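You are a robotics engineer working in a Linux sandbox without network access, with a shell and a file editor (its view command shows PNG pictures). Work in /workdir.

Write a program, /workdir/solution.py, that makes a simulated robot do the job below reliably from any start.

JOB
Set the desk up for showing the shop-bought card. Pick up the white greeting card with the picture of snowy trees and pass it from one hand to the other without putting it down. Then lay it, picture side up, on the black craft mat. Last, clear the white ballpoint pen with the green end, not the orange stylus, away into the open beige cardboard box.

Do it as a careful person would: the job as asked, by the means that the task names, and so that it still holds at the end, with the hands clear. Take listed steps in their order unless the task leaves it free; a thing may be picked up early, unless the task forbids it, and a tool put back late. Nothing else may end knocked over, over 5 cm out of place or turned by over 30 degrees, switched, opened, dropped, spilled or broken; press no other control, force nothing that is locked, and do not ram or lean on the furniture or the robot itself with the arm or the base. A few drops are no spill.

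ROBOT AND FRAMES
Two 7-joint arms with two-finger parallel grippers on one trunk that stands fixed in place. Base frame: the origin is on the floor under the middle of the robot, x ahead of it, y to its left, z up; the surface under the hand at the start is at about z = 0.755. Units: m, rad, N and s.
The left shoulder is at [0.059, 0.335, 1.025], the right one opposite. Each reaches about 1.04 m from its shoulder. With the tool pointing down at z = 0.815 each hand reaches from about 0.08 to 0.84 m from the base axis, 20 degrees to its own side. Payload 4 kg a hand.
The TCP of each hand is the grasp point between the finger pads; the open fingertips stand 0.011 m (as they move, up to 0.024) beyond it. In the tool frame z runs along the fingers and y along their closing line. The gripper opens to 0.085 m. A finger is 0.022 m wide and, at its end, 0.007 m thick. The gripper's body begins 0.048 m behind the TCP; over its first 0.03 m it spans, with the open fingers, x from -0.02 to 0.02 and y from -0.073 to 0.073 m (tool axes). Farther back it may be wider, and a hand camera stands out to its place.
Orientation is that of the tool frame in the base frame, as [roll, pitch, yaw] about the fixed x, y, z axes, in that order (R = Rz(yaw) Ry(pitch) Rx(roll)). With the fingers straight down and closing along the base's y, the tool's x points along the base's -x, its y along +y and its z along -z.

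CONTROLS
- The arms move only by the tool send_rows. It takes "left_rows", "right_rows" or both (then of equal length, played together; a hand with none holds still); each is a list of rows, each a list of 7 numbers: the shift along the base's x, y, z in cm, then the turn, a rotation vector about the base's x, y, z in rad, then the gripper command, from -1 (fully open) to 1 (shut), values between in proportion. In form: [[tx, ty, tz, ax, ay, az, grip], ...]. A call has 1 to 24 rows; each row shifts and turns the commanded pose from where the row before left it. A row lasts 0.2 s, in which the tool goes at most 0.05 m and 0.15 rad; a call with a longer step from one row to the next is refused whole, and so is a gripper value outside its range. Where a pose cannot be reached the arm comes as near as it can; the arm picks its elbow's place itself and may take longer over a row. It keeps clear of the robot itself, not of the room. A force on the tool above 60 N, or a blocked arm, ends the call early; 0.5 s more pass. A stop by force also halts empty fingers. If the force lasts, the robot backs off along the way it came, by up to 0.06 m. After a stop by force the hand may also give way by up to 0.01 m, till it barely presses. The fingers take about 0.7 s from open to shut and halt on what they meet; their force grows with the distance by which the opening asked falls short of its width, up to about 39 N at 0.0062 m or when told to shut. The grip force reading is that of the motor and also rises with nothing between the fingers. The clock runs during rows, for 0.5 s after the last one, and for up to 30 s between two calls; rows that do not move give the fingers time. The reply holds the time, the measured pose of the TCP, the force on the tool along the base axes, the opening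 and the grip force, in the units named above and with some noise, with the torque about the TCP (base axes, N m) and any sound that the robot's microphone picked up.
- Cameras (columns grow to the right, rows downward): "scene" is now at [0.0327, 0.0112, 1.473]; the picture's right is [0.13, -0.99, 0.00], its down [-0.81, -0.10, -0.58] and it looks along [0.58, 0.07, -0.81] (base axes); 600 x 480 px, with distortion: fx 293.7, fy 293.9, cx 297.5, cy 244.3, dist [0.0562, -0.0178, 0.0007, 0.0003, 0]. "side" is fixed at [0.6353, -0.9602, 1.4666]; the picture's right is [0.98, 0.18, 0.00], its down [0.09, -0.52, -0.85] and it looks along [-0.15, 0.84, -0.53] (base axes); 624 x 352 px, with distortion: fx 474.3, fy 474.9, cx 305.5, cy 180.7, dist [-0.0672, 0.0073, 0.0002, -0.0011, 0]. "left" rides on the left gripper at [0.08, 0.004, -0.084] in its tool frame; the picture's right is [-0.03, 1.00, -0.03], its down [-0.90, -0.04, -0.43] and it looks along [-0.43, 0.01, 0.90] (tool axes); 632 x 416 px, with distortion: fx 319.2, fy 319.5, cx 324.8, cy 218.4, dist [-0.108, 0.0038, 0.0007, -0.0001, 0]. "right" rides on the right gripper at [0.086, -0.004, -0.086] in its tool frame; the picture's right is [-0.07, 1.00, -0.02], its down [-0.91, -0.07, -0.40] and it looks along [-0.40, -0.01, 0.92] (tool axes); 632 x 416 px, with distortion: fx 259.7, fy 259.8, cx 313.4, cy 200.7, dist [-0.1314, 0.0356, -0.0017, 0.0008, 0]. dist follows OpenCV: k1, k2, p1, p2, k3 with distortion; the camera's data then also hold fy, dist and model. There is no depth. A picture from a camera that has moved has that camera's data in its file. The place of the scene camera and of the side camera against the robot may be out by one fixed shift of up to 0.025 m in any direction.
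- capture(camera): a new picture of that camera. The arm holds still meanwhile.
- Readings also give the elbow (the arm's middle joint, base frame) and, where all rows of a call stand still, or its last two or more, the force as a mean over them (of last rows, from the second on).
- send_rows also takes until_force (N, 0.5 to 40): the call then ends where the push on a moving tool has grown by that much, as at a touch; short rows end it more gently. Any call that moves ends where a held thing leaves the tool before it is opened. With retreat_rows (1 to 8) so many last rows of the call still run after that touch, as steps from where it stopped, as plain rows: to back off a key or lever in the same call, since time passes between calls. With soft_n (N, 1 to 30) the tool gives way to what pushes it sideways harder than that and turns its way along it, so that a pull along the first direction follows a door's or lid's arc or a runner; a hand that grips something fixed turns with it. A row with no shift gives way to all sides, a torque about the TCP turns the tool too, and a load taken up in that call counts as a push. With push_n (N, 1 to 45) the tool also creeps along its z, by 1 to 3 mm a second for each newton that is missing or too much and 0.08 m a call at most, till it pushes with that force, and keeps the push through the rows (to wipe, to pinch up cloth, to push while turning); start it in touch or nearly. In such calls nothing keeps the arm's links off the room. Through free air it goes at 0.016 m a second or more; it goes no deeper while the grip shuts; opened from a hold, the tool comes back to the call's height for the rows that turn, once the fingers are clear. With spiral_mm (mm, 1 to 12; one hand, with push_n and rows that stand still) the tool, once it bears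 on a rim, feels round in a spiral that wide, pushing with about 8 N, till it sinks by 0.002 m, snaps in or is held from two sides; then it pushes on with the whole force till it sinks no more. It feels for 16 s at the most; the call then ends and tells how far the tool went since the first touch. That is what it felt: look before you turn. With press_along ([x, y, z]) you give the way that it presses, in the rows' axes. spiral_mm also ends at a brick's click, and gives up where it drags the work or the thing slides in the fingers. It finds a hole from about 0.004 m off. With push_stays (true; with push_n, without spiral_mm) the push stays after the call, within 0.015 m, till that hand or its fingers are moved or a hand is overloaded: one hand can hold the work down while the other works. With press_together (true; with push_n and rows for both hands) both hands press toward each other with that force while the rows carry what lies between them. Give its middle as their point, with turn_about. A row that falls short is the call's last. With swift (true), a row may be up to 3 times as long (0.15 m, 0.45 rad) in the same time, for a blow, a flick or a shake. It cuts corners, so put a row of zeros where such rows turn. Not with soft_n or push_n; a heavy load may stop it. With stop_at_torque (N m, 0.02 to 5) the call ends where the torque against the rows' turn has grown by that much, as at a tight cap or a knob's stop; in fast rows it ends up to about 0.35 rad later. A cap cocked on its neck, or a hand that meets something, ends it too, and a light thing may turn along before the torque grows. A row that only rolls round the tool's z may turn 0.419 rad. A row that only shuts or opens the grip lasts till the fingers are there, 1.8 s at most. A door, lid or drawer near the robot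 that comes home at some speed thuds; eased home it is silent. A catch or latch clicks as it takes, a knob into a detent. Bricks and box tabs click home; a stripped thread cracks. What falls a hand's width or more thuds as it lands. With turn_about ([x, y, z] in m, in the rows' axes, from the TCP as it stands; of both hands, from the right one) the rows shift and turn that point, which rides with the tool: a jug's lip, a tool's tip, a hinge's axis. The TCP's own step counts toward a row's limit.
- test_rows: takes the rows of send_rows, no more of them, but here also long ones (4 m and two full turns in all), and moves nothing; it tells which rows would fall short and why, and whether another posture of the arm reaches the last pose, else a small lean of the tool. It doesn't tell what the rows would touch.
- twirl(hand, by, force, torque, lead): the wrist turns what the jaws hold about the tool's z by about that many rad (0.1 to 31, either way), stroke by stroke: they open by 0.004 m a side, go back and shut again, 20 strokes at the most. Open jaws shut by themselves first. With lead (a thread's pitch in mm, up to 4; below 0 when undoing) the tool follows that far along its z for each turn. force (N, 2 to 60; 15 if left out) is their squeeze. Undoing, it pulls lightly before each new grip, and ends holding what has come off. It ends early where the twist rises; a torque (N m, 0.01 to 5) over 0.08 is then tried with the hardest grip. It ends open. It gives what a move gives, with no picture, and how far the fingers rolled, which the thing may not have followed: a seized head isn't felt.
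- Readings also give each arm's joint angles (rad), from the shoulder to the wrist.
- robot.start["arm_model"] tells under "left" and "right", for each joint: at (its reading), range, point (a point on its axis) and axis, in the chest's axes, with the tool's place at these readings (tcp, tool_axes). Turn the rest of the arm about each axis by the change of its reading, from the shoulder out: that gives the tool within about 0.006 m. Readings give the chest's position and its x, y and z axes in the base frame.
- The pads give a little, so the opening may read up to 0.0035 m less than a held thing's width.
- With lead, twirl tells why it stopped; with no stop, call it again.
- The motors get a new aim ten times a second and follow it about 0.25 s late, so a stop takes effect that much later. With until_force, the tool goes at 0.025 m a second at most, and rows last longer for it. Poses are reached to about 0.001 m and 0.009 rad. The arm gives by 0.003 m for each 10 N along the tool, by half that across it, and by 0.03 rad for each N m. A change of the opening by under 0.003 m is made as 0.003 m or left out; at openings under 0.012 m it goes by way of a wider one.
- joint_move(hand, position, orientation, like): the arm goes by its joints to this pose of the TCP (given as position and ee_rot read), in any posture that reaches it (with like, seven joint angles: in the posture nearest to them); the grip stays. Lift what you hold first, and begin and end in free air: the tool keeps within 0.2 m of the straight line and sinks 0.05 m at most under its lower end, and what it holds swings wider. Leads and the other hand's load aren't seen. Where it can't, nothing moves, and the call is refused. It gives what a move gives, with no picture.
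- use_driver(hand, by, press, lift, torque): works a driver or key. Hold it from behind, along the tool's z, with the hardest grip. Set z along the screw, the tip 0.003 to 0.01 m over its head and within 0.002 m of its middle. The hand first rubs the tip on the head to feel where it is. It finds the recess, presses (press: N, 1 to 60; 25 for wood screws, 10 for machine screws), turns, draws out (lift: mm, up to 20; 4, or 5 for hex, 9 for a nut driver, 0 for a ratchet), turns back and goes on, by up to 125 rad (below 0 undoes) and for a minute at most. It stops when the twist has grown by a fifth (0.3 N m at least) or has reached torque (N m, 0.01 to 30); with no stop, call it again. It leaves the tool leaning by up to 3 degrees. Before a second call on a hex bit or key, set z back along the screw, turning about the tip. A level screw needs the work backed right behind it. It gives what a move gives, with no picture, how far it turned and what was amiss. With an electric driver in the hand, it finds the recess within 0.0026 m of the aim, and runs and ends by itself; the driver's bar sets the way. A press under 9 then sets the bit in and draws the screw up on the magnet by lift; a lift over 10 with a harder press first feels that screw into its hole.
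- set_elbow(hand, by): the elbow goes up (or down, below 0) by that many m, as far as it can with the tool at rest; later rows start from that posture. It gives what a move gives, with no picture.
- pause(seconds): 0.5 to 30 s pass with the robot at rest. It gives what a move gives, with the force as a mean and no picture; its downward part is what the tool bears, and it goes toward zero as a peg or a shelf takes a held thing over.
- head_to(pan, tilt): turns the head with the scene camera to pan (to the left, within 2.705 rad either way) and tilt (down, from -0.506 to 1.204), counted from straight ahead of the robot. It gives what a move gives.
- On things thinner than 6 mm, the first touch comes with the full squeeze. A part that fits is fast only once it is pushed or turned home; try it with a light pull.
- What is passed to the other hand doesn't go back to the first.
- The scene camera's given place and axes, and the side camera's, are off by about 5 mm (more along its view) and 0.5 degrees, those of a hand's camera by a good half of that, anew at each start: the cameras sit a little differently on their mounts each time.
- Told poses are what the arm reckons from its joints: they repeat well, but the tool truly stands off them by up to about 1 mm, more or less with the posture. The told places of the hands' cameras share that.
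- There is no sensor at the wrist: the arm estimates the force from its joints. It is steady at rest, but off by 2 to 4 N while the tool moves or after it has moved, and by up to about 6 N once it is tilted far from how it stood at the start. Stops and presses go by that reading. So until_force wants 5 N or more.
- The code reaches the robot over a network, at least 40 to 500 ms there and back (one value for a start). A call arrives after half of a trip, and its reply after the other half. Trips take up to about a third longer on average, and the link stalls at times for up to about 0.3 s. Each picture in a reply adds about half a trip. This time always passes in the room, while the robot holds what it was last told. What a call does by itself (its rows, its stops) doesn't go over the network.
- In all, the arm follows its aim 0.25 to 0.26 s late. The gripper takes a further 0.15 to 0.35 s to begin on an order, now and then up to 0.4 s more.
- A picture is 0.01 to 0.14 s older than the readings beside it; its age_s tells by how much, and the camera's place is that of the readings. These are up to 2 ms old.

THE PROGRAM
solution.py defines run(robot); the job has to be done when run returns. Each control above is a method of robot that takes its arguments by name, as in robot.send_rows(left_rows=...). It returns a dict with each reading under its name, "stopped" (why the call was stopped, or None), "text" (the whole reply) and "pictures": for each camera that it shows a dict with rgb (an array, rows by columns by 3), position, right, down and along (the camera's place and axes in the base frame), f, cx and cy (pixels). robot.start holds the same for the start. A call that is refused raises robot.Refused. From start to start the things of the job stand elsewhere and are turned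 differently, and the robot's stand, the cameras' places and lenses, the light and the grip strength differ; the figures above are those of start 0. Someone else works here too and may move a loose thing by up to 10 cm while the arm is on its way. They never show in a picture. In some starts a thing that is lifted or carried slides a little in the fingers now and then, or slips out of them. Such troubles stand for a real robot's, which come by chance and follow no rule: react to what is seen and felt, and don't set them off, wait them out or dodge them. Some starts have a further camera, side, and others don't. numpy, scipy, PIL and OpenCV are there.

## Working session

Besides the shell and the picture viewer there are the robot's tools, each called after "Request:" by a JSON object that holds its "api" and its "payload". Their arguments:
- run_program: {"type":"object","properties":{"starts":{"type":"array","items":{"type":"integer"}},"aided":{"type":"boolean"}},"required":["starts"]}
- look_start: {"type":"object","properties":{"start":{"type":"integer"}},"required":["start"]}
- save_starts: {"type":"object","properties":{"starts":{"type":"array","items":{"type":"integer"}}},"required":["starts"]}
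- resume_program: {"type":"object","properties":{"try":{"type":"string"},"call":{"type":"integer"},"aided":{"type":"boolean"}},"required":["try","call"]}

Start 0 reads:
time_s: 0.0
left_position: [0.5066, 0.1962, 1.0253]
left_ee_rot: [-3.14, 0.0, -3.14]
left_contact_force: [0.0, 0.0, 0.0]
left_moment: [0.0, 0.0, 0.0]
left_gripper_width: 0.0853
left_grip_force: 0.0
left_joint angles: [-0.169, 0.494, -0.74, 1.41, 0.333, 1.363, 2.562]
left_elbow: [0.2521, 0.3699, 1.397]
right_position: [0.2953, -0.584, 1.1198]
right_ee_rot: [3.14, 0.0, 3.14]
right_contact_force: [0.0, 0.0, 0.0]
right_moment: [0.0, 0.0, 0.0]
right_gripper_width: 0.0853
right_grip_force: 0.0
right_joint angles: [-0.75, 0.075, 0.086, 1.543, -0.007, 1.524, -2.306]
right_elbow: [0.0801, -0.356, 1.444]
chest position: [0.0001, -0.0001, 1.0247]
chest axes: [[1.0, 0.0004, 0.0], [-0.0004, 1.0, 0.0], [0.0, 0.0, 1.0]]
head pan, tilt: [0.126, 0.949]
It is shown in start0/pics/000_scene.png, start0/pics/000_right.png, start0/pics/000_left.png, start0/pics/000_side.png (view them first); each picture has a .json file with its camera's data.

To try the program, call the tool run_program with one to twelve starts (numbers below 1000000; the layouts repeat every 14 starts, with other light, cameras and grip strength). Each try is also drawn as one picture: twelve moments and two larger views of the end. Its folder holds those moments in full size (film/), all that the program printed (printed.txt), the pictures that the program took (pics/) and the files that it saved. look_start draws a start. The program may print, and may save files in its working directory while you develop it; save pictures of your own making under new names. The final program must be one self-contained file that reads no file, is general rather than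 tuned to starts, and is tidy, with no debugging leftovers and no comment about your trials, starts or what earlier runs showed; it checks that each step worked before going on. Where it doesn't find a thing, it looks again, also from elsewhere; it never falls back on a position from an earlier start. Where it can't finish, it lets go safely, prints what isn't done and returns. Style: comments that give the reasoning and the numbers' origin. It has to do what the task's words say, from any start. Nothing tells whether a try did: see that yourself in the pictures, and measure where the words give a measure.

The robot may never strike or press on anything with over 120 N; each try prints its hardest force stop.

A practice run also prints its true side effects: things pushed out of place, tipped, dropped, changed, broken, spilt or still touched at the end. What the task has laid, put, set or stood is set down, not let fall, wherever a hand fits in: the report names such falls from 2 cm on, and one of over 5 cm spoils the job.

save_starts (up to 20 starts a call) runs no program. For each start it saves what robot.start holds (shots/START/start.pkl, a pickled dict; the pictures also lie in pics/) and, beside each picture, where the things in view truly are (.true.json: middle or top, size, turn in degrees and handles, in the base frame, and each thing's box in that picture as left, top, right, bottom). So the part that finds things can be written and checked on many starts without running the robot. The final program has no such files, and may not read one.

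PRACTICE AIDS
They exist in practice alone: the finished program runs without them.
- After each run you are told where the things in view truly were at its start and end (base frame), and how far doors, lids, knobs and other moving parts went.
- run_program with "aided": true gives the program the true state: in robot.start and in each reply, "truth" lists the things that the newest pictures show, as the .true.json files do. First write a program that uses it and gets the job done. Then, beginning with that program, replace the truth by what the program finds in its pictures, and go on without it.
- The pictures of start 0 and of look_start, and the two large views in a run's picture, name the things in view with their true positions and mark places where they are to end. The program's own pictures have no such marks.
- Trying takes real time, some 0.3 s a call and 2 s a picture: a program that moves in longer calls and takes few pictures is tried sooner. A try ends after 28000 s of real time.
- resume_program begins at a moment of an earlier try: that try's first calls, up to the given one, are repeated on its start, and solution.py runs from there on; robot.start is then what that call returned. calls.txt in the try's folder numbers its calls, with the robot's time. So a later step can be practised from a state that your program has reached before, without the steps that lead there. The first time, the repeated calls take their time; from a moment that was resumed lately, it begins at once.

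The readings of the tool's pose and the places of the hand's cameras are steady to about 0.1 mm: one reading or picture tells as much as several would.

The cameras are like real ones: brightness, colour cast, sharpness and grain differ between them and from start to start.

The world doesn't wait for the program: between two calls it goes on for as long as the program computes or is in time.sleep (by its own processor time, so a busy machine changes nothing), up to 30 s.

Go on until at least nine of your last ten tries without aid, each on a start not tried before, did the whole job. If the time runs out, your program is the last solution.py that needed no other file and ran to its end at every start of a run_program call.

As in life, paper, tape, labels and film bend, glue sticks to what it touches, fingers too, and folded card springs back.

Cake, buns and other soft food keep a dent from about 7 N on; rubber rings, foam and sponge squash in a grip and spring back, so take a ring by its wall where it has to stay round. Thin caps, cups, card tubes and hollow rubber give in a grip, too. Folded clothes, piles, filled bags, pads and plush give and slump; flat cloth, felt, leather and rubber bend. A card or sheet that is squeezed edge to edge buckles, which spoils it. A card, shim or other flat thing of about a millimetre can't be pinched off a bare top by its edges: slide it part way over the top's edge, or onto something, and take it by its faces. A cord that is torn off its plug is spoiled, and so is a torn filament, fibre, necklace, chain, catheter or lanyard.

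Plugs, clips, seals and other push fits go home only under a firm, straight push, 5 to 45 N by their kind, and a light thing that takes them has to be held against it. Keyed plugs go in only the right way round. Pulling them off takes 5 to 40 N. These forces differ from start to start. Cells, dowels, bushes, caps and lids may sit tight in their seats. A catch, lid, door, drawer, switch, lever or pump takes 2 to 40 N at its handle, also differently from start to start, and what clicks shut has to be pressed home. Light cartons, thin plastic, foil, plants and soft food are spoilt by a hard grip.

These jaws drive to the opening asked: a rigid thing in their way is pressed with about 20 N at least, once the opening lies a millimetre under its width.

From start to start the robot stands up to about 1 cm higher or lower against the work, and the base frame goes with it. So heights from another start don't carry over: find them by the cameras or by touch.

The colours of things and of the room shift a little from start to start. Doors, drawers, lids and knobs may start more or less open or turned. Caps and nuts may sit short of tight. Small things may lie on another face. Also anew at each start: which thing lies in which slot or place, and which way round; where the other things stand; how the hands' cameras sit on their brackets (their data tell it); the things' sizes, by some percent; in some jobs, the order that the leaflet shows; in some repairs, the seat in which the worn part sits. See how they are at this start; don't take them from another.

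```bash
cd /workdir && ls -laR . | head -50 && cat start0/pics/*.json && nproc && python3 -c "import cv2, scipy, numpy; print(cv2.__version__, scipy.__version__, numpy.__version__)"
```

```text
.:
total 16
drwxr-xr-x  4 agent agent 4096 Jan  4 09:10 .
drwxr-xr-x 22 root  root  4096 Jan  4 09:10 ..
drwxr-xr-x  2 agent agent 4096 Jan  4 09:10 pics
drwxr-xr-x  3 agent agent 4096 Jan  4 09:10 start0

./pics:
total 8
drwxr-xr-x 2 agent agent 4096 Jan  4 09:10 .
drwxr-xr-x 4 agent agent 4096 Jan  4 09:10 ..

./start0:
total 12
drwxr-xr-x 3 agent agent 4096 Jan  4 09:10 .
drwxr-xr-x 4 agent agent 4096 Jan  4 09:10 ..
drwxr-xr-x 2 agent agent 4096 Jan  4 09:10 pics

./start0/pics:
total 1360
drwxr-xr-x 2 agent agent   4096 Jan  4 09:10 .
drwxr-xr-x 3 agent agent   4096 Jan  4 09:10 ..
-rw-r--r-- 1 agent agent    274 Jan  1  1970 000_left.json
-rw-r--r-- 1 agent agent 342754 Jan  1  1970 000_left.png
-rw-r--r-- 1 agent agent    278 Jan  1  1970 000_right.json
-rw-r--r-- 1 agent agent 279248 Jan  1  1970 000_right.png
-rw-r--r-- 1 agent agent    275 Jan  1  1970 000_scene.json
-rw-r--r-- 1 agent agent 427496 Jan  1  1970 000_scene.png
-rw-r--r-- 1 agent agent    277 Jan  1  1970 000_side.json
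-rw-r--r-- 1 agent agent 307566 Jan  1  1970 000_side.png
{"position": [0.426, 0.2001, 1.1082], "right": [0.0286, 0.9992, 0.0268], "down": [0.9004, -0.0374, 0.4334], "along": [0.434, 0.0117, -0.9008], "f": 319.2, "cx": 324.8, "cy": 218.4, "fy": 319.5, "dist": [-0.108, 0.0038, 0.0007, -0.0001, 0], "model": "radial", "age_s": 0.127}{"position": [0.2085, -0.5878, 1.2058], "right": [0.0674, 0.9975, 0.0203], "down": [0.9143, -0.0699, 0.3989], "along": [0.3992, -0.0083, -0.9168], "f": 259.7, "cx": 313.4, "cy": 200.7, "fy": 259.8, "dist": [-0.1314, 0.0356, -0.0017, 0.0008, 0], "model": "radial", "age_s": 0.12}{"position": [0.0327, 0.0112, 1.473], "right": [0.1256, -0.9921, 0.0], "down": [-0.8064, -0.1021, -0.5825], "along": [0.5779, 0.0732, -0.8128], "f": 293.7, "cx": 297.5, "cy": 244.3, "fy": 293.9, "dist": [0.0562, -0.0178, 0.0007, 0.0003, 0], "model": "radial", "age_s": 0.135}{"position": [0.6353, -0.9602, 1.4666], "right": [0.9843, 0.1766, 0.0], "down": [0.0928, -0.5171, -0.8509], "along": [-0.1503, 0.8375, -0.5253], "f": 474.3, "cx": 305.5, "cy": 180.7, "fy": 474.9, "dist": [-0.0672, 0.0073, 0.0002, -0.0011, 0], "model": "radial", "age_s": 0.128}2
4.12.0 1.16.1 2.3.5
```

View /workdir/start0/pics/000_scene.png

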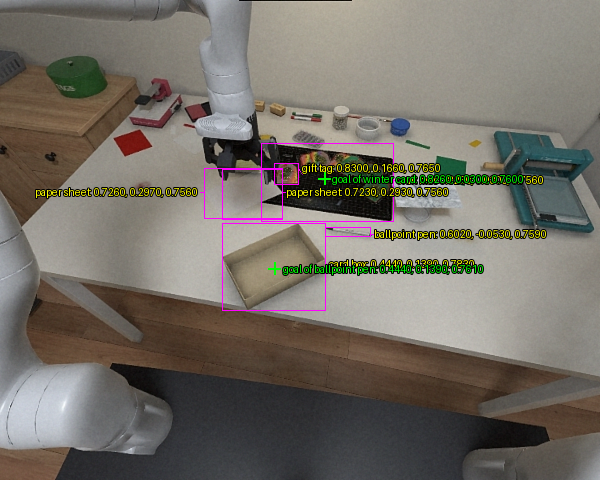

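View /workdir/start0/pics/000_right.png

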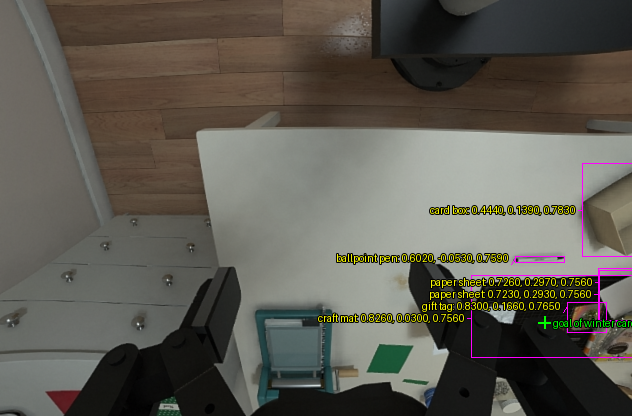

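View /workdir/start0/pics/000_left.png

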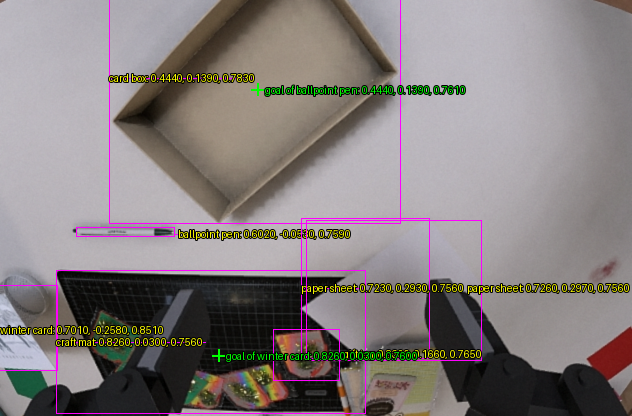

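View /workdir/start0/pics/000_side.png

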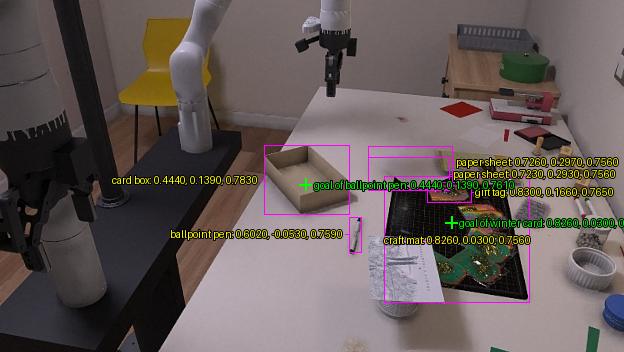

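Request:
{"api": "save_starts", "payload": {"starts": [0,1,2,3,4,5,6,7,8,9,10,11,12,13,14,15,16,17,18,19]}}

```text
shots/0: start.pkl, pics/000_scene.true.json, pics/000_right.true.json, pics/000_left.true.json, pics/000_side.true.json
shots/1: start.pkl, pics/000_scene.true.json, pics/000_right.true.json, pics/000_left.true.json, pics/000_side.true.json
shots/2: start.pkl, pics/000_scene.true.json, pics/000_right.true.json, pics/000_left.true.json, pics/000_side.true.json
shots/3: start.pkl, pics/000_scene.true.json, pics/000_right.true.json, pics/000_left.true.json, pics/000_side.true.json
shots/4: start.pkl, pics/000_scene.true.json, pics/000_right.true.json, pics/000_left.true.json, pics/000_side.true.json
shots/5: start.pkl, pics/000_scene.true.json, pics/000_right.true.json, pics/000_left.true.json, pics/000_side.true.json
shots/6: start.pkl, pics/000_scene.true.json, pics/000_right.true.json, pics/000_left.true.json, pics/000_side.true.json
shots/7: start.pkl, pics/000_scene.true.json, pics/000_right.true.json, pics/000_left.true.json, pics/000_side.true.json
shots/8: start.pkl, pics/000_scene.true.json, pics/000_right.true.json, pics/000_left.true.json, pics/000_side.true.json
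shots/9: start.pkl, pics/000_scene.true.json, pics/000_right.true.json, pics/000_left.true.json, pics/000_side.true.json
shots/10: start.pkl, pics/000_scene.true.json, pics/000_right.true.json, pics/000_left.true.json, pics/000_side.true.json
shots/11: start.pkl, pics/000_scene.true.json, pics/000_right.true.json, pics/000_left.true.json, pics/000_side.true.json
shots/12: start.pkl, pics/000_scene.true.json, pics/000_right.true.json, pics/000_left.true.json, pics/000_side.true.json
shots/13: start.pkl, pics/000_scene.true.json, pics/000_right.true.json, pics/000_left.true.json, pics/000_side.true.json
shots/14: start.pkl, pics/000_scene.true.json, pics/000_right.true.json, pics/000_left.true.json, pics/000_side.true.json
shots/15: start.pkl, pics/000_scene.true.json, pics/000_right.true.json, pics/000_left.true.json, pics/000_side.true.json
shots/16: start.pkl, pics/000_scene.true.json, pics/000_right.true.json, pics/000_left.true.json, pics/000_side.true.json
shots/17: start.pkl, pics/000_scene.true.json, pics/000_right.true.json, pics/000_left.true.json, pics/000_side.true.json
shots/18: start.pkl, pics/000_scene.true.json, pics/000_right.true.json, pics/000_left.true.json, pics/000_side.true.json
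shots/19: start.pkl, pics/000_scene.true.json, pics/000_right.true.json, pics/000_left.true.json, pics/000_side.true.json
```

```bash
cd /workdir && ls shots/0 shots/0/pics; for f in shots/0/pics/*.true.json; do echo $f; cat $f; echo; done; python3 -c "
import pickle
s=pickle.load(open('shots/0/start.pkl','rb'))
for k,v in s.items():
    if k=='pictures':
        for c,p in v.items(): print(c,{a:(b if a!='rgb' else (b.shape,b.dtype)) for a,b in p.items()})
    else: print(k,repr(v))
"
```

```text
shots/0:
pics
start.pkl

shots/0/pics:
000_left.json
000_left.png
000_left.true.json
000_right.json
000_right.png
000_right.true.json
000_scene.json
000_scene.png
000_scene.true.json
000_side.json
000_side.png
000_side.true.json
shots/0/pics/000_left.true.json
{"time_s": 0.0, "things": [{"name": "winter card", "centre": [0.701, -0.258, 0.851], "size": [0.178, 0.127, 0.0], "yaw": 96.0, "tilt": 0, "foot_top_z": [0.851, 0.851], "box": [-51, 285, 57, 370]}, {"name": "craft mat", "centre": [0.826, 0.03, 0.756], "size": [0.457, 0.305, 0.003], "yaw": -94.0, "tilt": 0, "foot_top_z": [0.754, 0.757], "box": [56, 270, 365, 413]}, {"name": "ballpoint pen", "centre": [0.602, -0.053, 0.759], "size": [0.012, 0.009, 0.135], "yaw": -4.0, "tilt": 90, "foot_top_z": [0.754, 0.764], "box": [76, 227, 174, 236]}, {"name": "card box", "centre": [0.444, 0.139, 0.783], "size": [0.142, 0.23, 0.057], "yaw": 38.0, "tilt": 0, "foot_top_z": [0.754, 0.812], "box": [109, -68, 400, 223]}, {"name": "paper sheet", "centre": [0.723, 0.293, 0.756], "corners": [[0.845, 0.252, 0.758], [0.71, 0.42, 0.755], [0.601, 0.333, 0.755], [0.736, 0.165, 0.758]], "top_z": 0.758, "own_corners": [[0.71, 0.42, 0.755], [0.601, 0.333, 0.755], [0.736, 0.165, 0.758], [0.845, 0.252, 0.758]], "lies_open": 1.0, "box": [301, 218, 429, 358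]}, {"name": "paper sheet", "centre": [0.726, 0.297, 0.756], "corners": [[0.849, 0.259, 0.758], [0.71, 0.424, 0.755], [0.603, 0.335, 0.755], [0.742, 0.169, 0.758]], "top_z": 0.758, "own_corners": [[0.71, 0.424, 0.755], [0.603, 0.335, 0.755], [0.742, 0.169, 0.758], [0.849, 0.259, 0.758]], "lies_open": 1.0, "box": [306, 220, 481, 360]}, {"name": "gift tag", "centre": [0.83, 0.166, 0.765], "size": [0.086, 0.106, 0.01], "yaw": -80.0, "tilt": 4, "foot_top_z": [0.757, 0.773], "box": [273, 329, 339, 380]}]}
shots/0/pics/000_right.true.json
{"time_s": 0.0, "things": [{"name": "winter card", "centre": [0.701, -0.258, 0.851], "size": [0.178, 0.127, 0.0], "yaw": 96.0, "tilt": 0, "foot_top_z": [0.851, 0.851]}, {"name": "craft mat", "centre": [0.826, 0.03, 0.756], "size": [0.457, 0.305, 0.003], "yaw": -94.0, "tilt": 0, "foot_top_z": [0.754, 0.757], "box": [471, 275, 636, 357]}, {"name": "ballpoint pen", "centre": [0.602, -0.053, 0.759], "size": [0.012, 0.009, 0.135], "yaw": -4.0, "tilt": 90, "foot_top_z": [0.754, 0.764], "box": [515, 256, 564, 262]}, {"name": "card box", "centre": [0.444, 0.139, 0.783], "size": [0.142, 0.23, 0.057], "yaw": 38.0, "tilt": 0, "foot_top_z": [0.754, 0.812], "box": [582, 163, 649, 256]}, {"name": "paper sheet", "centre": [0.723, 0.293, 0.756], "corners": [[0.845, 0.252, 0.758], [0.71, 0.42, 0.755], [0.601, 0.333, 0.755], [0.736, 0.165, 0.758]], "top_z": 0.758, "own_corners": [[0.71, 0.42, 0.755], [0.601, 0.333, 0.755], [0.736, 0.165, 0.758], [0.845, 0.252, 0.758]], "lies_open": 1.0, "box": [598, 268, 651, 320]}, {"name": "paper sheet", "centre": [0.726, 0.297, 0.756], "corners": [[0.849, 0.259, 0.758], [0.71, 0.424, 0.755], [0.603, 0.335, 0.755], [0.742, 0.169, 0.758]], "top_z": 0.758, "own_corners": [[0.71, 0.424, 0.755], [0.603, 0.335, 0.755], [0.742, 0.169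, 0.758], [0.849, 0.259, 0.758]], "lies_open": 1.0, "box": [599, 270, 651, 321]}, {"name": "gift tag", "centre": [0.83, 0.166, 0.765], "size": [0.086, 0.106, 0.01], "yaw": -80.0, "tilt": 4, "foot_top_z": [0.757, 0.773], "box": [567, 302, 606, 332]}]}
shots/0/pics/000_scene.true.json
{"time_s": 0.0, "things": [{"name": "winter card", "centre": [0.701, -0.258, 0.851], "size": [0.178, 0.127, 0.0], "yaw": 96.0, "tilt": 0, "foot_top_z": [0.851, 0.851]}, {"name": "craft mat", "centre": [0.826, 0.03, 0.756], "size": [0.457, 0.305, 0.003], "yaw": -94.0, "tilt": 0, "foot_top_z": [0.754, 0.757], "box": [261, 143, 393, 221]}, {"name": "ballpoint pen", "centre": [0.602, -0.053, 0.759], "size": [0.012, 0.009, 0.135], "yaw": -4.0, "tilt": 90, "foot_top_z": [0.754, 0.764], "box": [325, 227, 370, 236]}, {"name": "card box", "centre": [0.444, 0.139, 0.783], "size": [0.142, 0.23, 0.057], "yaw": 38.0, "tilt": 0, "foot_top_z": [0.754, 0.812], "box": [222, 223, 325, 310]}, {"name": "paper sheet", "centre": [0.723, 0.293, 0.756], "corners": [[0.845, 0.252, 0.758], [0.71, 0.42, 0.755], [0.601, 0.333, 0.755], [0.736, 0.165, 0.758]], "top_z": 0.758, "own_corners": [[0.71, 0.42, 0.755], [0.601, 0.333, 0.755], [0.736, 0.165, 0.758], [0.845, 0.252, 0.758]], "lies_open": 1.0, "box": [222, 169, 282, 219]}, {"name": "paper sheet", "centre": [0.726, 0.297, 0.756], "corners": [[0.849, 0.259, 0.758], [0.71, 0.424, 0.755], [0.603, 0.335, 0.755], [0.742, 0.169, 0.758]], "top_z": 0.758, "own_corners": [[0.71, 0.424, 0.755], [0.603, 0.335, 0.755], [0.742, 0.169, 0.758], [0.849, 0.259, 0.758]], "lies_open": 1.0, "box": [204, 168, 282, 218]}, {"name": "gift tag", "centre": [0.83, 0.166, 0.765], "size": [0.086, 0.106, 0.01], "yaw": -80.0, "tilt": 4, "foot_top_z": [0.757, 0.773], "box": [274, 163, 298, 184]}]}
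shots/0/pics/000_side.true.json
{"time_s": 0.0, "things": [{"name": "winter card", "centre": [0.701, -0.258, 0.851], "size": [0.178, 0.127, 0.0], "yaw": 96.0, "tilt": 0, "foot_top_z": [0.851, 0.851]}, {"name": "craft mat", "centre": [0.826, 0.03, 0.756], "size": [0.457, 0.305, 0.003], "yaw": -94.0, "tilt": 0, "foot_top_z": [0.754, 0.757], "box": [384, 176, 529, 302]}, {"name": "ballpoint pen", "centre": [0.602, -0.053, 0.759], "size": [0.012, 0.009, 0.135], "yaw": -4.0, "tilt": 90, "foot_top_z": [0.754, 0.764], "box": [349, 217, 361, 252]}, {"name": "card box", "centre": [0.444, 0.139, 0.783], "size": [0.142, 0.23, 0.057], "yaw": 38.0, "tilt": 0, "foot_top_z": [0.754, 0.812], "box": [264, 145, 349, 214]}, {"name": "paper sheet", "centre": [0.723, 0.293, 0.756], "corners": [[0.845, 0.252, 0.758], [0.71, 0.42, 0.755], [0.601, 0.333, 0.755], [0.736, 0.165, 0.758]], "top_z": 0.758, "own_corners": [[0.71, 0.42, 0.755], [0.601, 0.333, 0.755], [0.736, 0.165, 0.758], [0.845, 0.252, 0.758]], "lies_open": 1.0, "box": [368, 157, 449, 190]}, {"name": "paper sheet", "centre": [0.726, 0.297, 0.756], "corners": [[0.849, 0.259, 0.758], [0.71, 0.424, 0.755], [0.603, 0.335, 0.755], [0.742, 0.169, 0.758]], "top_z": 0.758, "own_corners": [[0.71, 0.424, 0.755], [0.603, 0.335, 0.755], [0.742, 0.169, 0.758], [0.849, 0.259, 0.758]], "lies_open": 1.0, "box": [368, 146, 452, 189]}, {"name": "gift tag", "centre": [0.83, 0.166, 0.765], "size": [0.086, 0.106, 0.01], "yaw": -80.0, "tilt": 4, "foot_top_z": [0.757, 0.773], "box": [427, 182, 471, 202]}]}
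stopped None
text 'time_s: 0.0\nleft_position: [0.5066, 0.1962, 1.0253]\nleft_ee_rot: [-3.14, 0.0, -3.14]\nleft_contact_force: [0.0, 0.0, 0.0]\nleft_moment: [0.0, 0.0, 0.0]\nleft_gripper_width: 0.0853\nleft_grip_force: 0.0\nleft_joint angles: [-0.169, 0.494, -0.74, 1.41, 0.333, 1.363, 2.562]\nleft_elbow: [0.2521, 0.3699, 1.397]\nright_position: [0.2953, -0.584, 1.1198]\nright_ee_rot: [3.14, 0.0, 3.14]\nright_contact_force: [0.0, 0.0, 0.0]\nright_moment: [0.0, 0.0, 0.0]\nright_gripper_width: 0.0853\nright_grip_force: 0.0\nright_joint angles: [-0.75, 0.075, 0.086, 1.543, -0.007, 1.524, -2.306]\nright_elbow: [0.0801, -0.356, 1.444]\nchest position: [0.0001, -0.0001, 1.0247]\nchest axes: [[1.0, 0.0004, 0.0], [-0.0004, 1.0, 0.0], [0.0, 0.0, 1.0]]\nhead pan, tilt: [0.126, 0.949]'
time_s 0.0
left_position [0.5066, 0.1962, 1.0253]
left_ee_rot [-3.14, 0.0, -3.14]
left_contact_force [0.0, 0.0, 0.0]
left_moment [0.0, 0.0, 0.0]
left_gripper_width 0.0853
left_grip_force 0.0
left_joint angles [-0.169, 0.494, -0.74, 1.41, 0.333, 1.363, 2.562]
left_elbow [0.2521, 0.3699, 1.397]
right_position [0.2953, -0.584, 1.1198]
right_ee_rot [3.14, 0.0, 3.14]
right_contact_force [0.0, 0.0, 0.0]
right_moment [0.0, 0.0, 0.0]
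right_gripper_width 0.0853
right_grip_force 0.0
right_joint angles [-0.75, 0.075, 0.086, 1.543, -0.007, 1.524, -2.306]
right_elbow [0.0801, -0.356, 1.444]
chest position [0.0001, -0.0001, 1.0247]
chest axes [[1.0, 0.0004, 0.0], [-0.0004, 1.0, 0.0], [0.0, 0.0, 1.0]]
head pan, tilt [0.126, 0.949]
scene {'position': array([0.0327, 0.0112, 1.473 ]), 'right': array([ 0.1256, -0.9921,  0.    ]), 'down': array([-0.8064, -0.1021, -0.5825]), 'along': array([ 0.5779,  0.0732, -0.8128]), 'f': 293.7, 'cx': 297.5, 'cy': 244.3, 'fy': 293.9, 'dist': array([ 0.0562, -0.0178,  0.0007,  0.0003,  0.    ]), 'model': 'radial', 'age_s': 0.135, 'rgb': ((480, 600, 3), dtype('uint8'))}
right {'position': array([ 0.2085, -0.5878,  1.2058]), 'right': array([0.0674, 0.9975, 0.0203]), 'down': array([ 0.9143, -0.0699,  0.3989]), 'along': array([ 0.3992, -0.0083, -0.9168]), 'f': 259.7, 'cx': 313.4, 'cy': 200.7, 'fy': 259.8, 'dist': array([-0.1314,  0.0356, -0.0017,  0.0008,  0.    ]), 'model': 'radial', 'age_s': 0.12, 'rgb': ((416, 632, 3), dtype('uint8'))}
left {'position': array([0.426 , 0.2001, 1.1082]), 'right': array([0.0286, 0.9992, 0.0268]), 'down': array([ 0.9004, -0.0374,  0.4334]), 'along': array([ 0.434 ,  0.0117, -0.9008]), 'f': 319.2, 'cx': 324.8, 'cy': 218.4, 'fy': 319.5, 'dist': array([-1.08e-01,  3.80e-03,  7.00e-04, -1.00e-04,  0.00e+00]), 'model': 'radial', 'age_s': 0.127, 'rgb': ((416, 632, 3), dtype('uint8'))}
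side {'position': array([ 0.6353, -0.9602,  1.4666]), 'right': array([0.9843, 0.1766, 0.    ]), 'down': array([ 0.0928, -0.5171, -0.8509]), 'along': array([-0.1503,  0.8375, -0.5253]), 'f': 474.3, 'cx': 305.5, 'cy': 180.7, 'fy': 474.9, 'dist': array([-0.0672,  0.0073,  0.0002, -0.0011,  0.    ]), 'model': 'radial', 'age_s': 0.128, 'rgb': ((352, 624, 3), dtype('uint8'))}
arm_model {'left': {'at': [-0.17, 0.4948, -0.74019, 1.41005, 0.33283, 1.3631, 2.56249], 'range': [[-3.05433, 3.05433], [-2.19911, 2.19911], [-3.05433, 3.05433], [0.03491, 2.53073], [-3.05433, 3.05433], [-2.04204, 2.04204], [-3.05433, 3.05433]], 'point': [[0.06, 0.33, -0.1284], [0.0591, 0.3353, 0.0], [0.1565, 0.3585, 0.1852], [0.252, 0.3701, 0.3723], [0.4199, 0.2534, 0.3316], [0.5067, 0.1966, 0.3099], [0.5067, 0.1963, 0.1424]], 'axis': [[0.0, 0.0, -1.0], [-0.1693, 0.9856, 0.0], [0.468, 0.0804, 0.8801], [0.46, 0.8281, -0.3203], [0.8197, -0.5347, -0.2052], [0.5463, 0.8376, -0.0006], [0.0006, -0.0011, -1.0]], 'slides': [False, False, False, False, False, False, False], 'tcp': [0.5067, 0.1961, 0.0004], 'tool_axes': [[-1.0, -0.0011, -0.0006], [-0.0011, 1.0, -0.0011], [0.0006, -0.0011, -1.0]]}, 'right': {'at': [-0.75084, 0.07557, 0.08587, 1.54357, -0.00698, 1.52385, -2.30628], 'range': [[-3.05433, 3.05433], [-2.19911, 2.19911], [-3.05433, 3.05433], [0.03491, 2.53073], [-3.05433, 3.05433], [-2.04204, 2.04204], [-3.05433, 3.05433]], 'point': [[0.06, -0.33, -0.1284], [0.0563, -0.3339, 0.0], [0.0636, -0.3494, 0.2098], [0.0799, -0.356, 0.4195], [0.2241, -0.5063, 0.4095], [0.2951, -0.5847, 0.4044], [0.2952, -0.5844, 0.2369]], 'axis': [[0.0, 0.0, 1.0], [0.6822, 0.7312, 0.0], [-0.0552, 0.0515, -0.9972], [0.7422, 0.6702, -0.0065], [-0.6692, 0.7416, 0.048], [0.7424, 0.6699, 0.0004], [0.0004, -0.0011, 1.0]], 'slides': [False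, False, False, False, False, False, False], 'tcp': [0.2951, -0.5842, 0.0949], 'tool_axes': [[-1.0, 0.0014, 0.0004], [0.0014, 1.0, 0.0011], [-0.0004, 0.0011, -1.0]]}}
```

```bash
cd /workdir && mkdir -p dev && cat > dev/common.py <<'E'
import pickle, json, glob, numpy as np, cv2
def load(s):
    st=pickle.load(open(f'/workdir/shots/{s}/start.pkl','rb'))
    th={}
    for f in sorted(glob.glob(f'/workdir/shots/{s}/pics/*.true.json')):
        for t in json.load(open(f))['things']:
            th.setdefault((t['name'],tuple(t.get('centre',t.get('top',[0])))),t)
    return st,list(th.values())
def T(th,name):
    for t in th:
        if t['name']==name: return t
E
cd dev && python3 -c "
from common import *
for s in range(20):
    st,th=load(s)
    print('==',s,list(st['pictures']),st['left_position'],st['right_position'],st['head pan, tilt'],st['chest position'], [ (c,p['rgb'].shape[:2],p['f']) for c,p in st['pictures'].items()])
    for t in th:
        print('   ',t['name'],t.get('centre'),t.get('size'),t.get('yaw'),t.get('tilt'),t.get('foot_top_z'))
"
python3 -c "
from common import *
for k in range(0,20,4):
    ims=[]
    for s in range(k,k+4):
        st,th=load(s)
        im=st['pictures']['scene']['rgb'][...,::-1]
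        ims.append(cv2.resize(im,(900,700),interpolation=cv2.INTER_CUBIC))
    cv2.imwrite(f'/workdir/pics/scenes{k}.png',np.vstack([np.hstack(ims[:2]),np.hstack(ims[2:])]))
"
```

```text
== 0 ['scene', 'right', 'left', 'side'] [0.5066, 0.1962, 1.0253] [0.2953, -0.584, 1.1198] [0.126, 0.949] [0.0001, -0.0001, 1.0247] [('scene', (480, 600), 293.7), ('right', (416, 632), 259.7), ('left', (416, 632), 319.2), ('side', (352, 624), 474.3)]
    winter card [0.701, -0.258, 0.851] [0.178, 0.127, 0.0] 96.0 0 [0.851, 0.851]
    craft mat [0.826, 0.03, 0.756] [0.457, 0.305, 0.003] -94.0 0 [0.754, 0.757]
    ballpoint pen [0.602, -0.053, 0.759] [0.012, 0.009, 0.135] -4.0 90 [0.754, 0.764]
    card box [0.444, 0.139, 0.783] [0.142, 0.23, 0.057] 38.0 0 [0.754, 0.812]
    paper sheet [0.723, 0.293, 0.756] None None None None
    paper sheet [0.726, 0.297, 0.756] None None None None
    gift tag [0.83, 0.166, 0.765] [0.086, 0.106, 0.01] -80.0 4 [0.757, 0.773]
== 1 ['scene', 'right', 'left', 'side'] [0.4183, 0.1916, 1.126] [0.4219, -0.1847, 1.1235] [0.073, 0.977] [0.0, 0.0002, 1.0247] [('scene', (480, 600), 241.1), ('right', (416, 632), 293.6), ('left', (416, 632), 257.2), ('side', (352, 624), 354.8)]
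    craft mat [0.753, 0.152, 0.751] [0.457, 0.305, 0.003] -89.0 0 [0.75, 0.753]
    ballpoint pen [0.536, 0.052, 0.754] [0.012, 0.009, 0.135] 1.0 90 [0.749, 0.759]
    card box [0.34, 0.109, 0.78] [0.142, 0.213, 0.061] 91.0 0 [0.75, 0.81]
    cover of the winter card [0.66, -0.168, 0.849] None None None None
    pen pot [0.658, -0.163, 0.799] [0.077, 0.077, 0.099] -72.0 0 [0.75, 0.848]
== 2 ['scene', 'right', 'left', 'side'] [0.4193, 0.1887, 1.0819] [0.3244, -0.5558, 1.12] [0.182, 1.021] [-0.0001, 0.0002, 1.025] [('scene', (480, 600), 299.4), ('right', (416, 632), 277.4), ('left', (416, 632), 243.4), ('side', (352, 624), 309.0)]
    craft mat [0.806, 0.09, 0.759] [0.457, 0.305, 0.003] -93.0 0 [0.758, 0.761]
    ballpoint pen [0.583, 0.005, 0.762] [0.012, 0.009, 0.135] -3.0 90 [0.757, 0.767]
    card box [0.44, 0.26, 0.786] [0.15, 0.227, 0.055] 86.0 0 [0.758, 0.813]
== 3 ['scene', 'right', 'left', 'side'] [0.4309, 0.1605, 1.057] [0.3185, -0.5613, 1.0749] [0.19, 0.888] [-0.0, 0.0001, 1.0248] [('scene', (480, 600), 249.1), ('right', (416, 632), 255.3), ('left', (416, 632), 265.4), ('side', (352, 624), 474.3)]
    winter card [0.658, -0.266, 0.849] [0.178, 0.127, 0.0] -87.0 0 [0.848, 0.849]
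    craft mat [0.765, 0.036, 0.753] [0.457, 0.305, 0.003] -92.0 0 [0.752, 0.755]
    ballpoint pen [0.543, -0.052, 0.756] [0.012, 0.009, 0.135] -2.0 90 [0.751, 0.761]
    card box [0.383, 0.373, 0.781] [0.153, 0.214, 0.059] -68.0 0 [0.752, 0.811]
    paper sheet [0.657, 0.296, 0.753] None None None None
    paper sheet [0.66, 0.3, 0.754] None None None None
== 4 ['scene', 'right', 'left', 'side'] [0.4651, 0.2814, 1.0483] [0.4507, -0.5983, 1.0773] [0.215, 1.028] [0.0, 0.0001, 1.025] [('scene', (480, 600), 247.7), ('right', (416, 632), 272.3), ('left', (416, 632), 274.0), ('side', (352, 624), 311.9)]
    winter card [0.758, -0.113, 0.868] [0.178, 0.127, 0.0] 61.0 0 [0.867, 0.868]
    craft mat [0.811, 0.201, 0.769] [0.457, 0.305, 0.003] -83.0 0 [0.768, 0.771]
    ballpoint pen [0.606, 0.078, 0.773] [0.012, 0.009, 0.135] 7.0 90 [0.767, 0.778]
    card box [0.415, 0.248, 0.796] [0.156, 0.213, 0.056] -172.0 0 [0.768, 0.824]
    paper sheet [0.663, 0.44, 0.77] None None None None
    paper sheet [0.665, 0.445, 0.77] None None None None
    gift tag [0.792, 0.335, 0.776] [0.086, 0.102, 0.01] -70.0 0 [0.771, 0.781]
== 5 ['scene', 'right', 'left', 'side'] [0.4276, 0.1676, 1.1235] [0.295, -0.5859, 1.0848] [-0.08, 0.998] [0.0, 0.0001, 1.0249] [('scene', (480, 600), 279.1), ('right', (416, 632), 263.2), ('left', (416, 632), 238.1), ('side', (352, 624), 356.2)]
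    winter card [0.664, -0.265, 0.846] [0.178, 0.127, 0.0] -99.0 0 [0.846, 0.846]
    craft mat [0.769, 0.026, 0.756] [0.457, 0.305, 0.003] -93.0 0 [0.754, 0.757]
    ballpoint pen [0.546, -0.058, 0.759] [0.012, 0.009, 0.135] -3.0 90 [0.754, 0.764]
    card box [0.378, 0.153, 0.786] [0.147, 0.212, 0.063] 53.0 0 [0.754, 0.817]
== 6 ['scene', 'right', 'left', 'side'] [0.4361, 0.1456, 1.11] [0.3034, -0.5789, 1.0774] [0.009, 0.848] [-0.0, 0.0, 1.0247] [('scene', (480, 600), 262.6), ('right', (416, 632), 333.9), ('left', (416, 632), 223.6), ('side', (352, 624), 403.4)]
    craft mat [0.763, -0.026, 0.758] [0.457, 0.305, 0.003] -96.0 0 [0.757, 0.76]
    ballpoint pen [0.535, -0.099, 0.761] [0.012, 0.009, 0.135] -6.0 90 [0.756, 0.766]
    card box [0.464, 0.362, 0.787] [0.141, 0.201, 0.06] -178.0 0 [0.757, 0.817]
    paper sheet [0.672, 0.24, 0.758] None None None None
    paper sheet [0.675, 0.245, 0.759] None None None None
== 7 ['scene', 'right', 'left', 'side'] [0.4414, 0.129, 1.0654] [0.2936, -0.5876, 1.0985] [-0.192, 1.002] [0.0001, -0.0002, 1.0248] [('scene', (480, 600), 250.4), ('right', (416, 632), 219.9), ('left', (416, 632), 236.0), ('side', (352, 624), 384.3)]
    winter card [0.676, -0.275, 0.865] [0.178, 0.127, 0.0] 51.0 0 [0.865, 0.865]
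    craft mat [0.8, 0.027, 0.762] [0.457, 0.305, 0.003] -94.0 0 [0.761, 0.764]
    ballpoint pen [0.576, -0.056, 0.765] [0.012, 0.009, 0.135] -4.0 90 [0.76, 0.77]
    card box [0.447, 0.134, 0.792] [0.147, 0.212, 0.063] -168.0 0 [0.761, 0.824]
    paper sheet [0.698, 0.289, 0.762] None None None None
    paper sheet [0.701, 0.294, 0.763] None None None None
== 8 ['scene', 'right', 'left', 'side'] [0.4232, 0.1802, 1.1142] [0.334, -0.5439, 1.0554] [0.208, 0.953] [-0.0, 0.0002, 1.0249] [('scene', (480, 600), 300.8), ('right', (416, 632), 246.2), ('left', (416, 632), 240.8), ('side', (352, 624), 368.9)]
    craft mat [0.84, 0.105, 0.769] [0.457, 0.305, 0.003] -91.0 0 [0.767, 0.77]
    ballpoint pen [0.621, 0.01, 0.772] [0.012, 0.009, 0.135] -1.0 90 [0.767, 0.777]
    card box [0.475, 0.352, 0.797] [0.141, 0.203, 0.06] -148.0 0 [0.767, 0.827]
== 9 ['scene', 'right', 'left', 'side'] [0.4031, 0.2213, 1.1024] [0.4368, -0.1432, 1.0455] [0.031, 0.88] [0.0001, 0.0001, 1.0248] [('scene', (480, 600), 267.8), ('right', (416, 632), 253.7), ('left', (416, 632), 238.6), ('side', (352, 624), 343.9)]
    craft mat [0.823, 0.237, 0.757] [0.457, 0.305, 0.003] -83.0 0 [0.756, 0.759]
    ballpoint pen [0.618, 0.114, 0.76] [0.012, 0.009, 0.135] 7.0 90 [0.755, 0.765]
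    card box [0.422, 0.178, 0.786] [0.148, 0.229, 0.061] -7.0 0 [0.756, 0.817]
    cover of the winter card [0.766, -0.074, 0.848] None None None None
    pen pot [0.766, -0.074, 0.801] [0.081, 0.081, 0.091] -73.0 0 [0.756, 0.847]
== 10 ['scene', 'right', 'left', 'side'] [0.4279, 0.1684, 1.1162] [0.4155, -0.1956, 1.079] [0.12, 0.977] [0.0002, 0.0001, 1.0249] [('scene', (480, 600), 294.3), ('right', (416, 632), 250.0), ('left', (416, 632), 250.3), ('side', (352, 624), 336.7)]
    winter card [0.668, -0.218, 0.846] [0.178, 0.127, 0.0] -109.0 0 [0.846, 0.847]
    craft mat [0.761, 0.091, 0.753] [0.457, 0.305, 0.003] -90.0 0 [0.752, 0.755]
    ballpoint pen [0.542, -0.005, 0.756] [0.012, 0.009, 0.135] 0.0 90 [0.751, 0.762]
    card box [0.361, -0.006, 0.784] [0.149, 0.199, 0.064] -94.0 0 [0.752, 0.816]
    cover of the winter card [0.668, -0.218, 0.847] None None None None
    pen pot [0.668, -0.218, 0.799] [0.077, 0.077, 0.094] -109.0 0 [0.752, 0.846]
== 11 ['scene', 'right', 'left', 'side'] [0.4243, 0.1772, 1.1382] [0.329, -0.5513, 1.1195] [0.15, 0.862] [-0.0001, 0.0001, 1.0248] [('scene', (480, 600), 276.3), ('right', (416, 632), 247.4), ('left', (416, 632), 251.6), ('side', (352, 624), 420.0)]
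    craft mat [0.825, 0.08, 0.764] [0.457, 0.305, 0.003] -88.0 0 [0.763, 0.766]
    ballpoint pen [0.609, -0.023, 0.767] [0.012, 0.009, 0.135] 2.0 90 [0.762, 0.773]
    card box [0.453, 0.357, 0.793] [0.141, 0.226, 0.059] -30.0 0 [0.763, 0.822]
== 12 ['scene', 'right', 'left', 'side'] [0.4086, 0.2109, 1.1029] [0.5105, -0.1864, 1.0301] [-0.019, 0.97] [0.0001, 0.0, 1.0249] [('scene', (480, 600), 229.4), ('right', (416, 632), 268.3), ('left', (416, 632), 243.4), ('side', (352, 624), 361.1)]
    winter card [0.702, -0.197, 0.852] [0.178, 0.127, 0.0] -69.0 0 [0.852, 0.852]
    craft mat [0.803, 0.1, 0.755] [0.457, 0.305, 0.003] -89.0 0 [0.753, 0.756]
    ballpoint pen [0.587, -0.003, 0.758] [0.012, 0.009, 0.135] 1.0 90 [0.753, 0.763]
    card box [0.434, 0.066, 0.784] [0.148, 0.232, 0.061] 152.0 0 [0.753, 0.815]
    cover of the winter card [0.702, -0.197, 0.852] None None None None
    pen pot [0.699, -0.193, 0.802] [0.078, 0.078, 0.098] -70.0 0 [0.753, 0.852]
    gift tag [0.783, -0.077, 0.762] [0.081, 0.099, 0.01] -122.0 1 [0.756, 0.768]
== 13 ['scene', 'right', 'left', 'side'] [0.5077, 0.4724, 1.0343] [0.4812, -0.5501, 1.0993] [0.49, 0.723] [-0.0, -0.0, 1.0248] [('scene', (480, 600), 230.2), ('right', (416, 632), 262.7), ('left', (416, 632), 304.6), ('side', (352, 624), 413.3)]
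    winter card [0.699, -0.101, 0.841] [0.178, 0.127, 0.0] -88.0 0 [0.841, 0.841]
    craft mat [0.76, 0.201, 0.751] [0.457, 0.305, 0.003] -85.0 0 [0.75, 0.753]
    ballpoint pen [0.551, 0.084, 0.754] [0.012, 0.009, 0.135] 5.0 90 [0.749, 0.759]
    card box [0.365, 0.486, 0.78] [0.149, 0.204, 0.061] -162.0 0 [0.75, 0.811]
    paper sheet [0.619, 0.444, 0.751] None None None None
    paper sheet [0.621, 0.449, 0.752] None None None None
    gift tag [0.744, 0.336, 0.758] [0.087, 0.098, 0.01] -71.0 0 [0.753, 0.764]
    handmade card [0.806, 0.5, 0.77] [0.135, 0.23, 0.004] -81.0 1 [0.766, 0.773]
    shaker card [0.813, 0.476, 0.775] [0.074, 0.109, 0.006] -95.0 1 [0.771, 0.779]
    handmade card [0.815, 0.499, 0.766] [0.133, 0.186, 0.003] -83.0 1 [0.763, 0.769]
    handmade card [0.826, 0.499, 0.763] [0.131, 0.186, 0.003] -82.0 1 [0.76, 0.766]
    handmade card [0.825, 0.496, 0.753] [0.131, 0.182, 0.003] -72.0 1 [0.75, 0.756]
    handmade card [0.832, 0.487, 0.76] [0.131, 0.182, 0.003] -73.0 1 [0.756, 0.763]
    handmade card [0.835, 0.481, 0.757] [0.129, 0.182, 0.003] -71.0 1 [0.753, 0.76]
    embossing stylus [0.846, 0.41, 0.758] [0.011, 0.011, 0.137] 107.0 90 [0.753, 0.763]
== 14 ['scene', 'right', 'left', 'side'] [0.4411, 0.1297, 1.1057] [0.2975, -0.5847, 1.0834] [0.234, 0.833] [-0.0001, 0.0001, 1.0248] [('scene', (480, 600), 212.9), ('right', (416, 632), 280.4), ('left', (416, 632), 269.9), ('side', (352, 624), 301.4)]
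    winter card [0.701, -0.258, 0.851] [0.178, 0.127, 0.0] 96.0 0 [0.851, 0.851]
    craft mat [0.826, 0.03, 0.756] [0.457, 0.305, 0.003] -94.0 0 [0.754, 0.757]
    ballpoint pen [0.602, -0.053, 0.759] [0.012, 0.009, 0.135] -4.0 90 [0.754, 0.764]
    card box [0.444, 0.139, 0.783] [0.142, 0.23, 0.057] 38.0 0 [0.754, 0.812]
== 15 ['scene', 'right', 'left', 'side'] [0.5065, 0.1981, 1.0242] [0.3253, -0.5548, 1.0583] [0.115, 1.086] [-0.0001, -0.0, 1.0248] [('scene', (480, 600), 247.1), ('right', (416, 632), 269.2), ('left', (416, 632), 272.6), ('side', (352, 624), 479.1)]
    winter card [0.66, -0.168, 0.849] [0.178, 0.127, 0.0] -76.0 0 [0.848, 0.849]
    craft mat [0.753, 0.152, 0.751] [0.457, 0.305, 0.003] -89.0 0 [0.75, 0.753]
    ballpoint pen [0.536, 0.052, 0.754] [0.012, 0.009, 0.135] 1.0 90 [0.749, 0.759]
    card box [0.34, 0.109, 0.78] [0.142, 0.213, 0.061] 91.0 0 [0.75, 0.81]
    paper sheet [0.63, 0.406, 0.751] None None None None
    paper sheet [0.633, 0.411, 0.752] None None None None
    gift tag [0.747, 0.288, 0.758] [0.087, 0.099, 0.01] -75.0 0 [0.753, 0.764]
    gift tag [0.731, -0.024, 0.759] [0.079, 0.1, 0.01] -123.0 1 [0.753, 0.765]
    gift tag [0.823, 0.219, 0.758] [0.091, 0.095, 0.01] -69.0 1 [0.753, 0.764]
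    gift tag [0.841, 0.181, 0.762] [0.079, 0.1, 0.01] -66.0 6 [0.753, 0.771]
    cover of the winter card [0.66, -0.168, 0.849] None None None None
    gift tag [0.838, 0.071, 0.762] [0.078, 0.104, 0.01] -125.0 6 [0.753, 0.772]
    gift tag [0.846, 0.108, 0.76] [0.081, 0.107, 0.01] -106.0 3 [0.753, 0.767]
== 16 ['scene', 'right', 'left', 'side'] [0.4799, 0.2537, 1.0552] [0.4195, -0.6358, 1.0286] [0.094, 0.916] [-0.0, 0.0, 1.0248] [('scene', (480, 600), 258.6), ('right', (416, 632), 256.4), ('left', (416, 632), 233.7), ('side', (352, 624), 465.0)]
    winter card [0.704, -0.205, 0.857] [0.178, 0.127, 0.0] -79.0 0 [0.857, 0.858]
    craft mat [0.806, 0.09, 0.759] [0.457, 0.305, 0.003] -93.0 0 [0.758, 0.761]
    ballpoint pen [0.583, 0.005, 0.762] [0.012, 0.009, 0.135] -3.0 90 [0.757, 0.767]
    card box [0.44, 0.26, 0.786] [0.15, 0.227, 0.055] 86.0 0 [0.758, 0.813]
    paper sheet [0.701, 0.352, 0.759] None None None None
    paper sheet [0.704, 0.356, 0.76] None None None None
    press cover plate [0.771, -0.598, 0.8] None None None None
    press bed [0.773, -0.597, 0.792] None None None None
    gift tag [0.81, 0.227, 0.766] [0.085, 0.099, 0.01] -80.0 0 [0.761, 0.772]
== 17 ['scene', 'right', 'left', 'side'] [0.4042, 0.2196, 1.1214] [0.3203, -0.5621, 1.0835] [0.129, 1.04] [0.0, 0.0002, 1.0248] [('scene', (480, 600), 263.9), ('right', (416, 632), 238.9), ('left', (416, 632), 271.8), ('side', (352, 624), 426.6)]
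    craft mat [0.765, 0.036, 0.753] [0.457, 0.305, 0.003] -92.0 0 [0.752, 0.755]
    ballpoint pen [0.543, -0.052, 0.756] [0.012, 0.009, 0.135] -2.0 90 [0.751, 0.761]
    card box [0.383, 0.373, 0.781] [0.153, 0.214, 0.059] -68.0 0 [0.752, 0.811]
== 18 ['scene', 'right', 'left', 'side'] [0.373, 0.2688, 1.1307] [0.4507, -0.5996, 1.1113] [0.265, 0.859] [0.0001, -0.0001, 1.0249] [('scene', (480, 600), 295.4), ('right', (416, 632), 234.2), ('left', (416, 632), 252.3), ('side', (352, 624), 320.2)]
    craft mat [0.811, 0.201, 0.769] [0.457, 0.305, 0.003] -83.0 0 [0.768, 0.771]
    ballpoint pen [0.606, 0.078, 0.773] [0.012, 0.009, 0.135] 7.0 90 [0.767, 0.778]
    card box [0.415, 0.248, 0.796] [0.156, 0.213, 0.056] -172.0 0 [0.768, 0.824]
== 19 ['scene', 'right', 'left', 'side'] [0.4288, 0.1669, 1.1318] [0.3973, -0.2312, 1.1088] [-0.075, 1.059] [0.0001, 0.0001, 1.0248] [('scene', (480, 600), 233.1), ('right', (416, 632), 300.5), ('left', (416, 632), 262.7), ('side', (352, 624), 272.0)]
    winter card [0.664, -0.265, 0.846] [0.178, 0.127, 0.0] -99.0 0 [0.846, 0.846]
    craft mat [0.769, 0.026, 0.756] [0.457, 0.305, 0.003] -93.0 0 [0.754, 0.757]
    ballpoint pen [0.545, -0.059, 0.759] [0.012, 0.009, 0.135] -3.0 90 [0.754, 0.764]
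    card box [0.378, 0.153, 0.786] [0.147, 0.212, 0.063] 53.0 0 [0.754, 0.817]
    cover of the winter card [0.664, -0.265, 0.846] None None None None
    pen pot [0.664, -0.265, 0.8] [0.078, 0.078, 0.092] -99.0 0 [0.754, 0.846]
```

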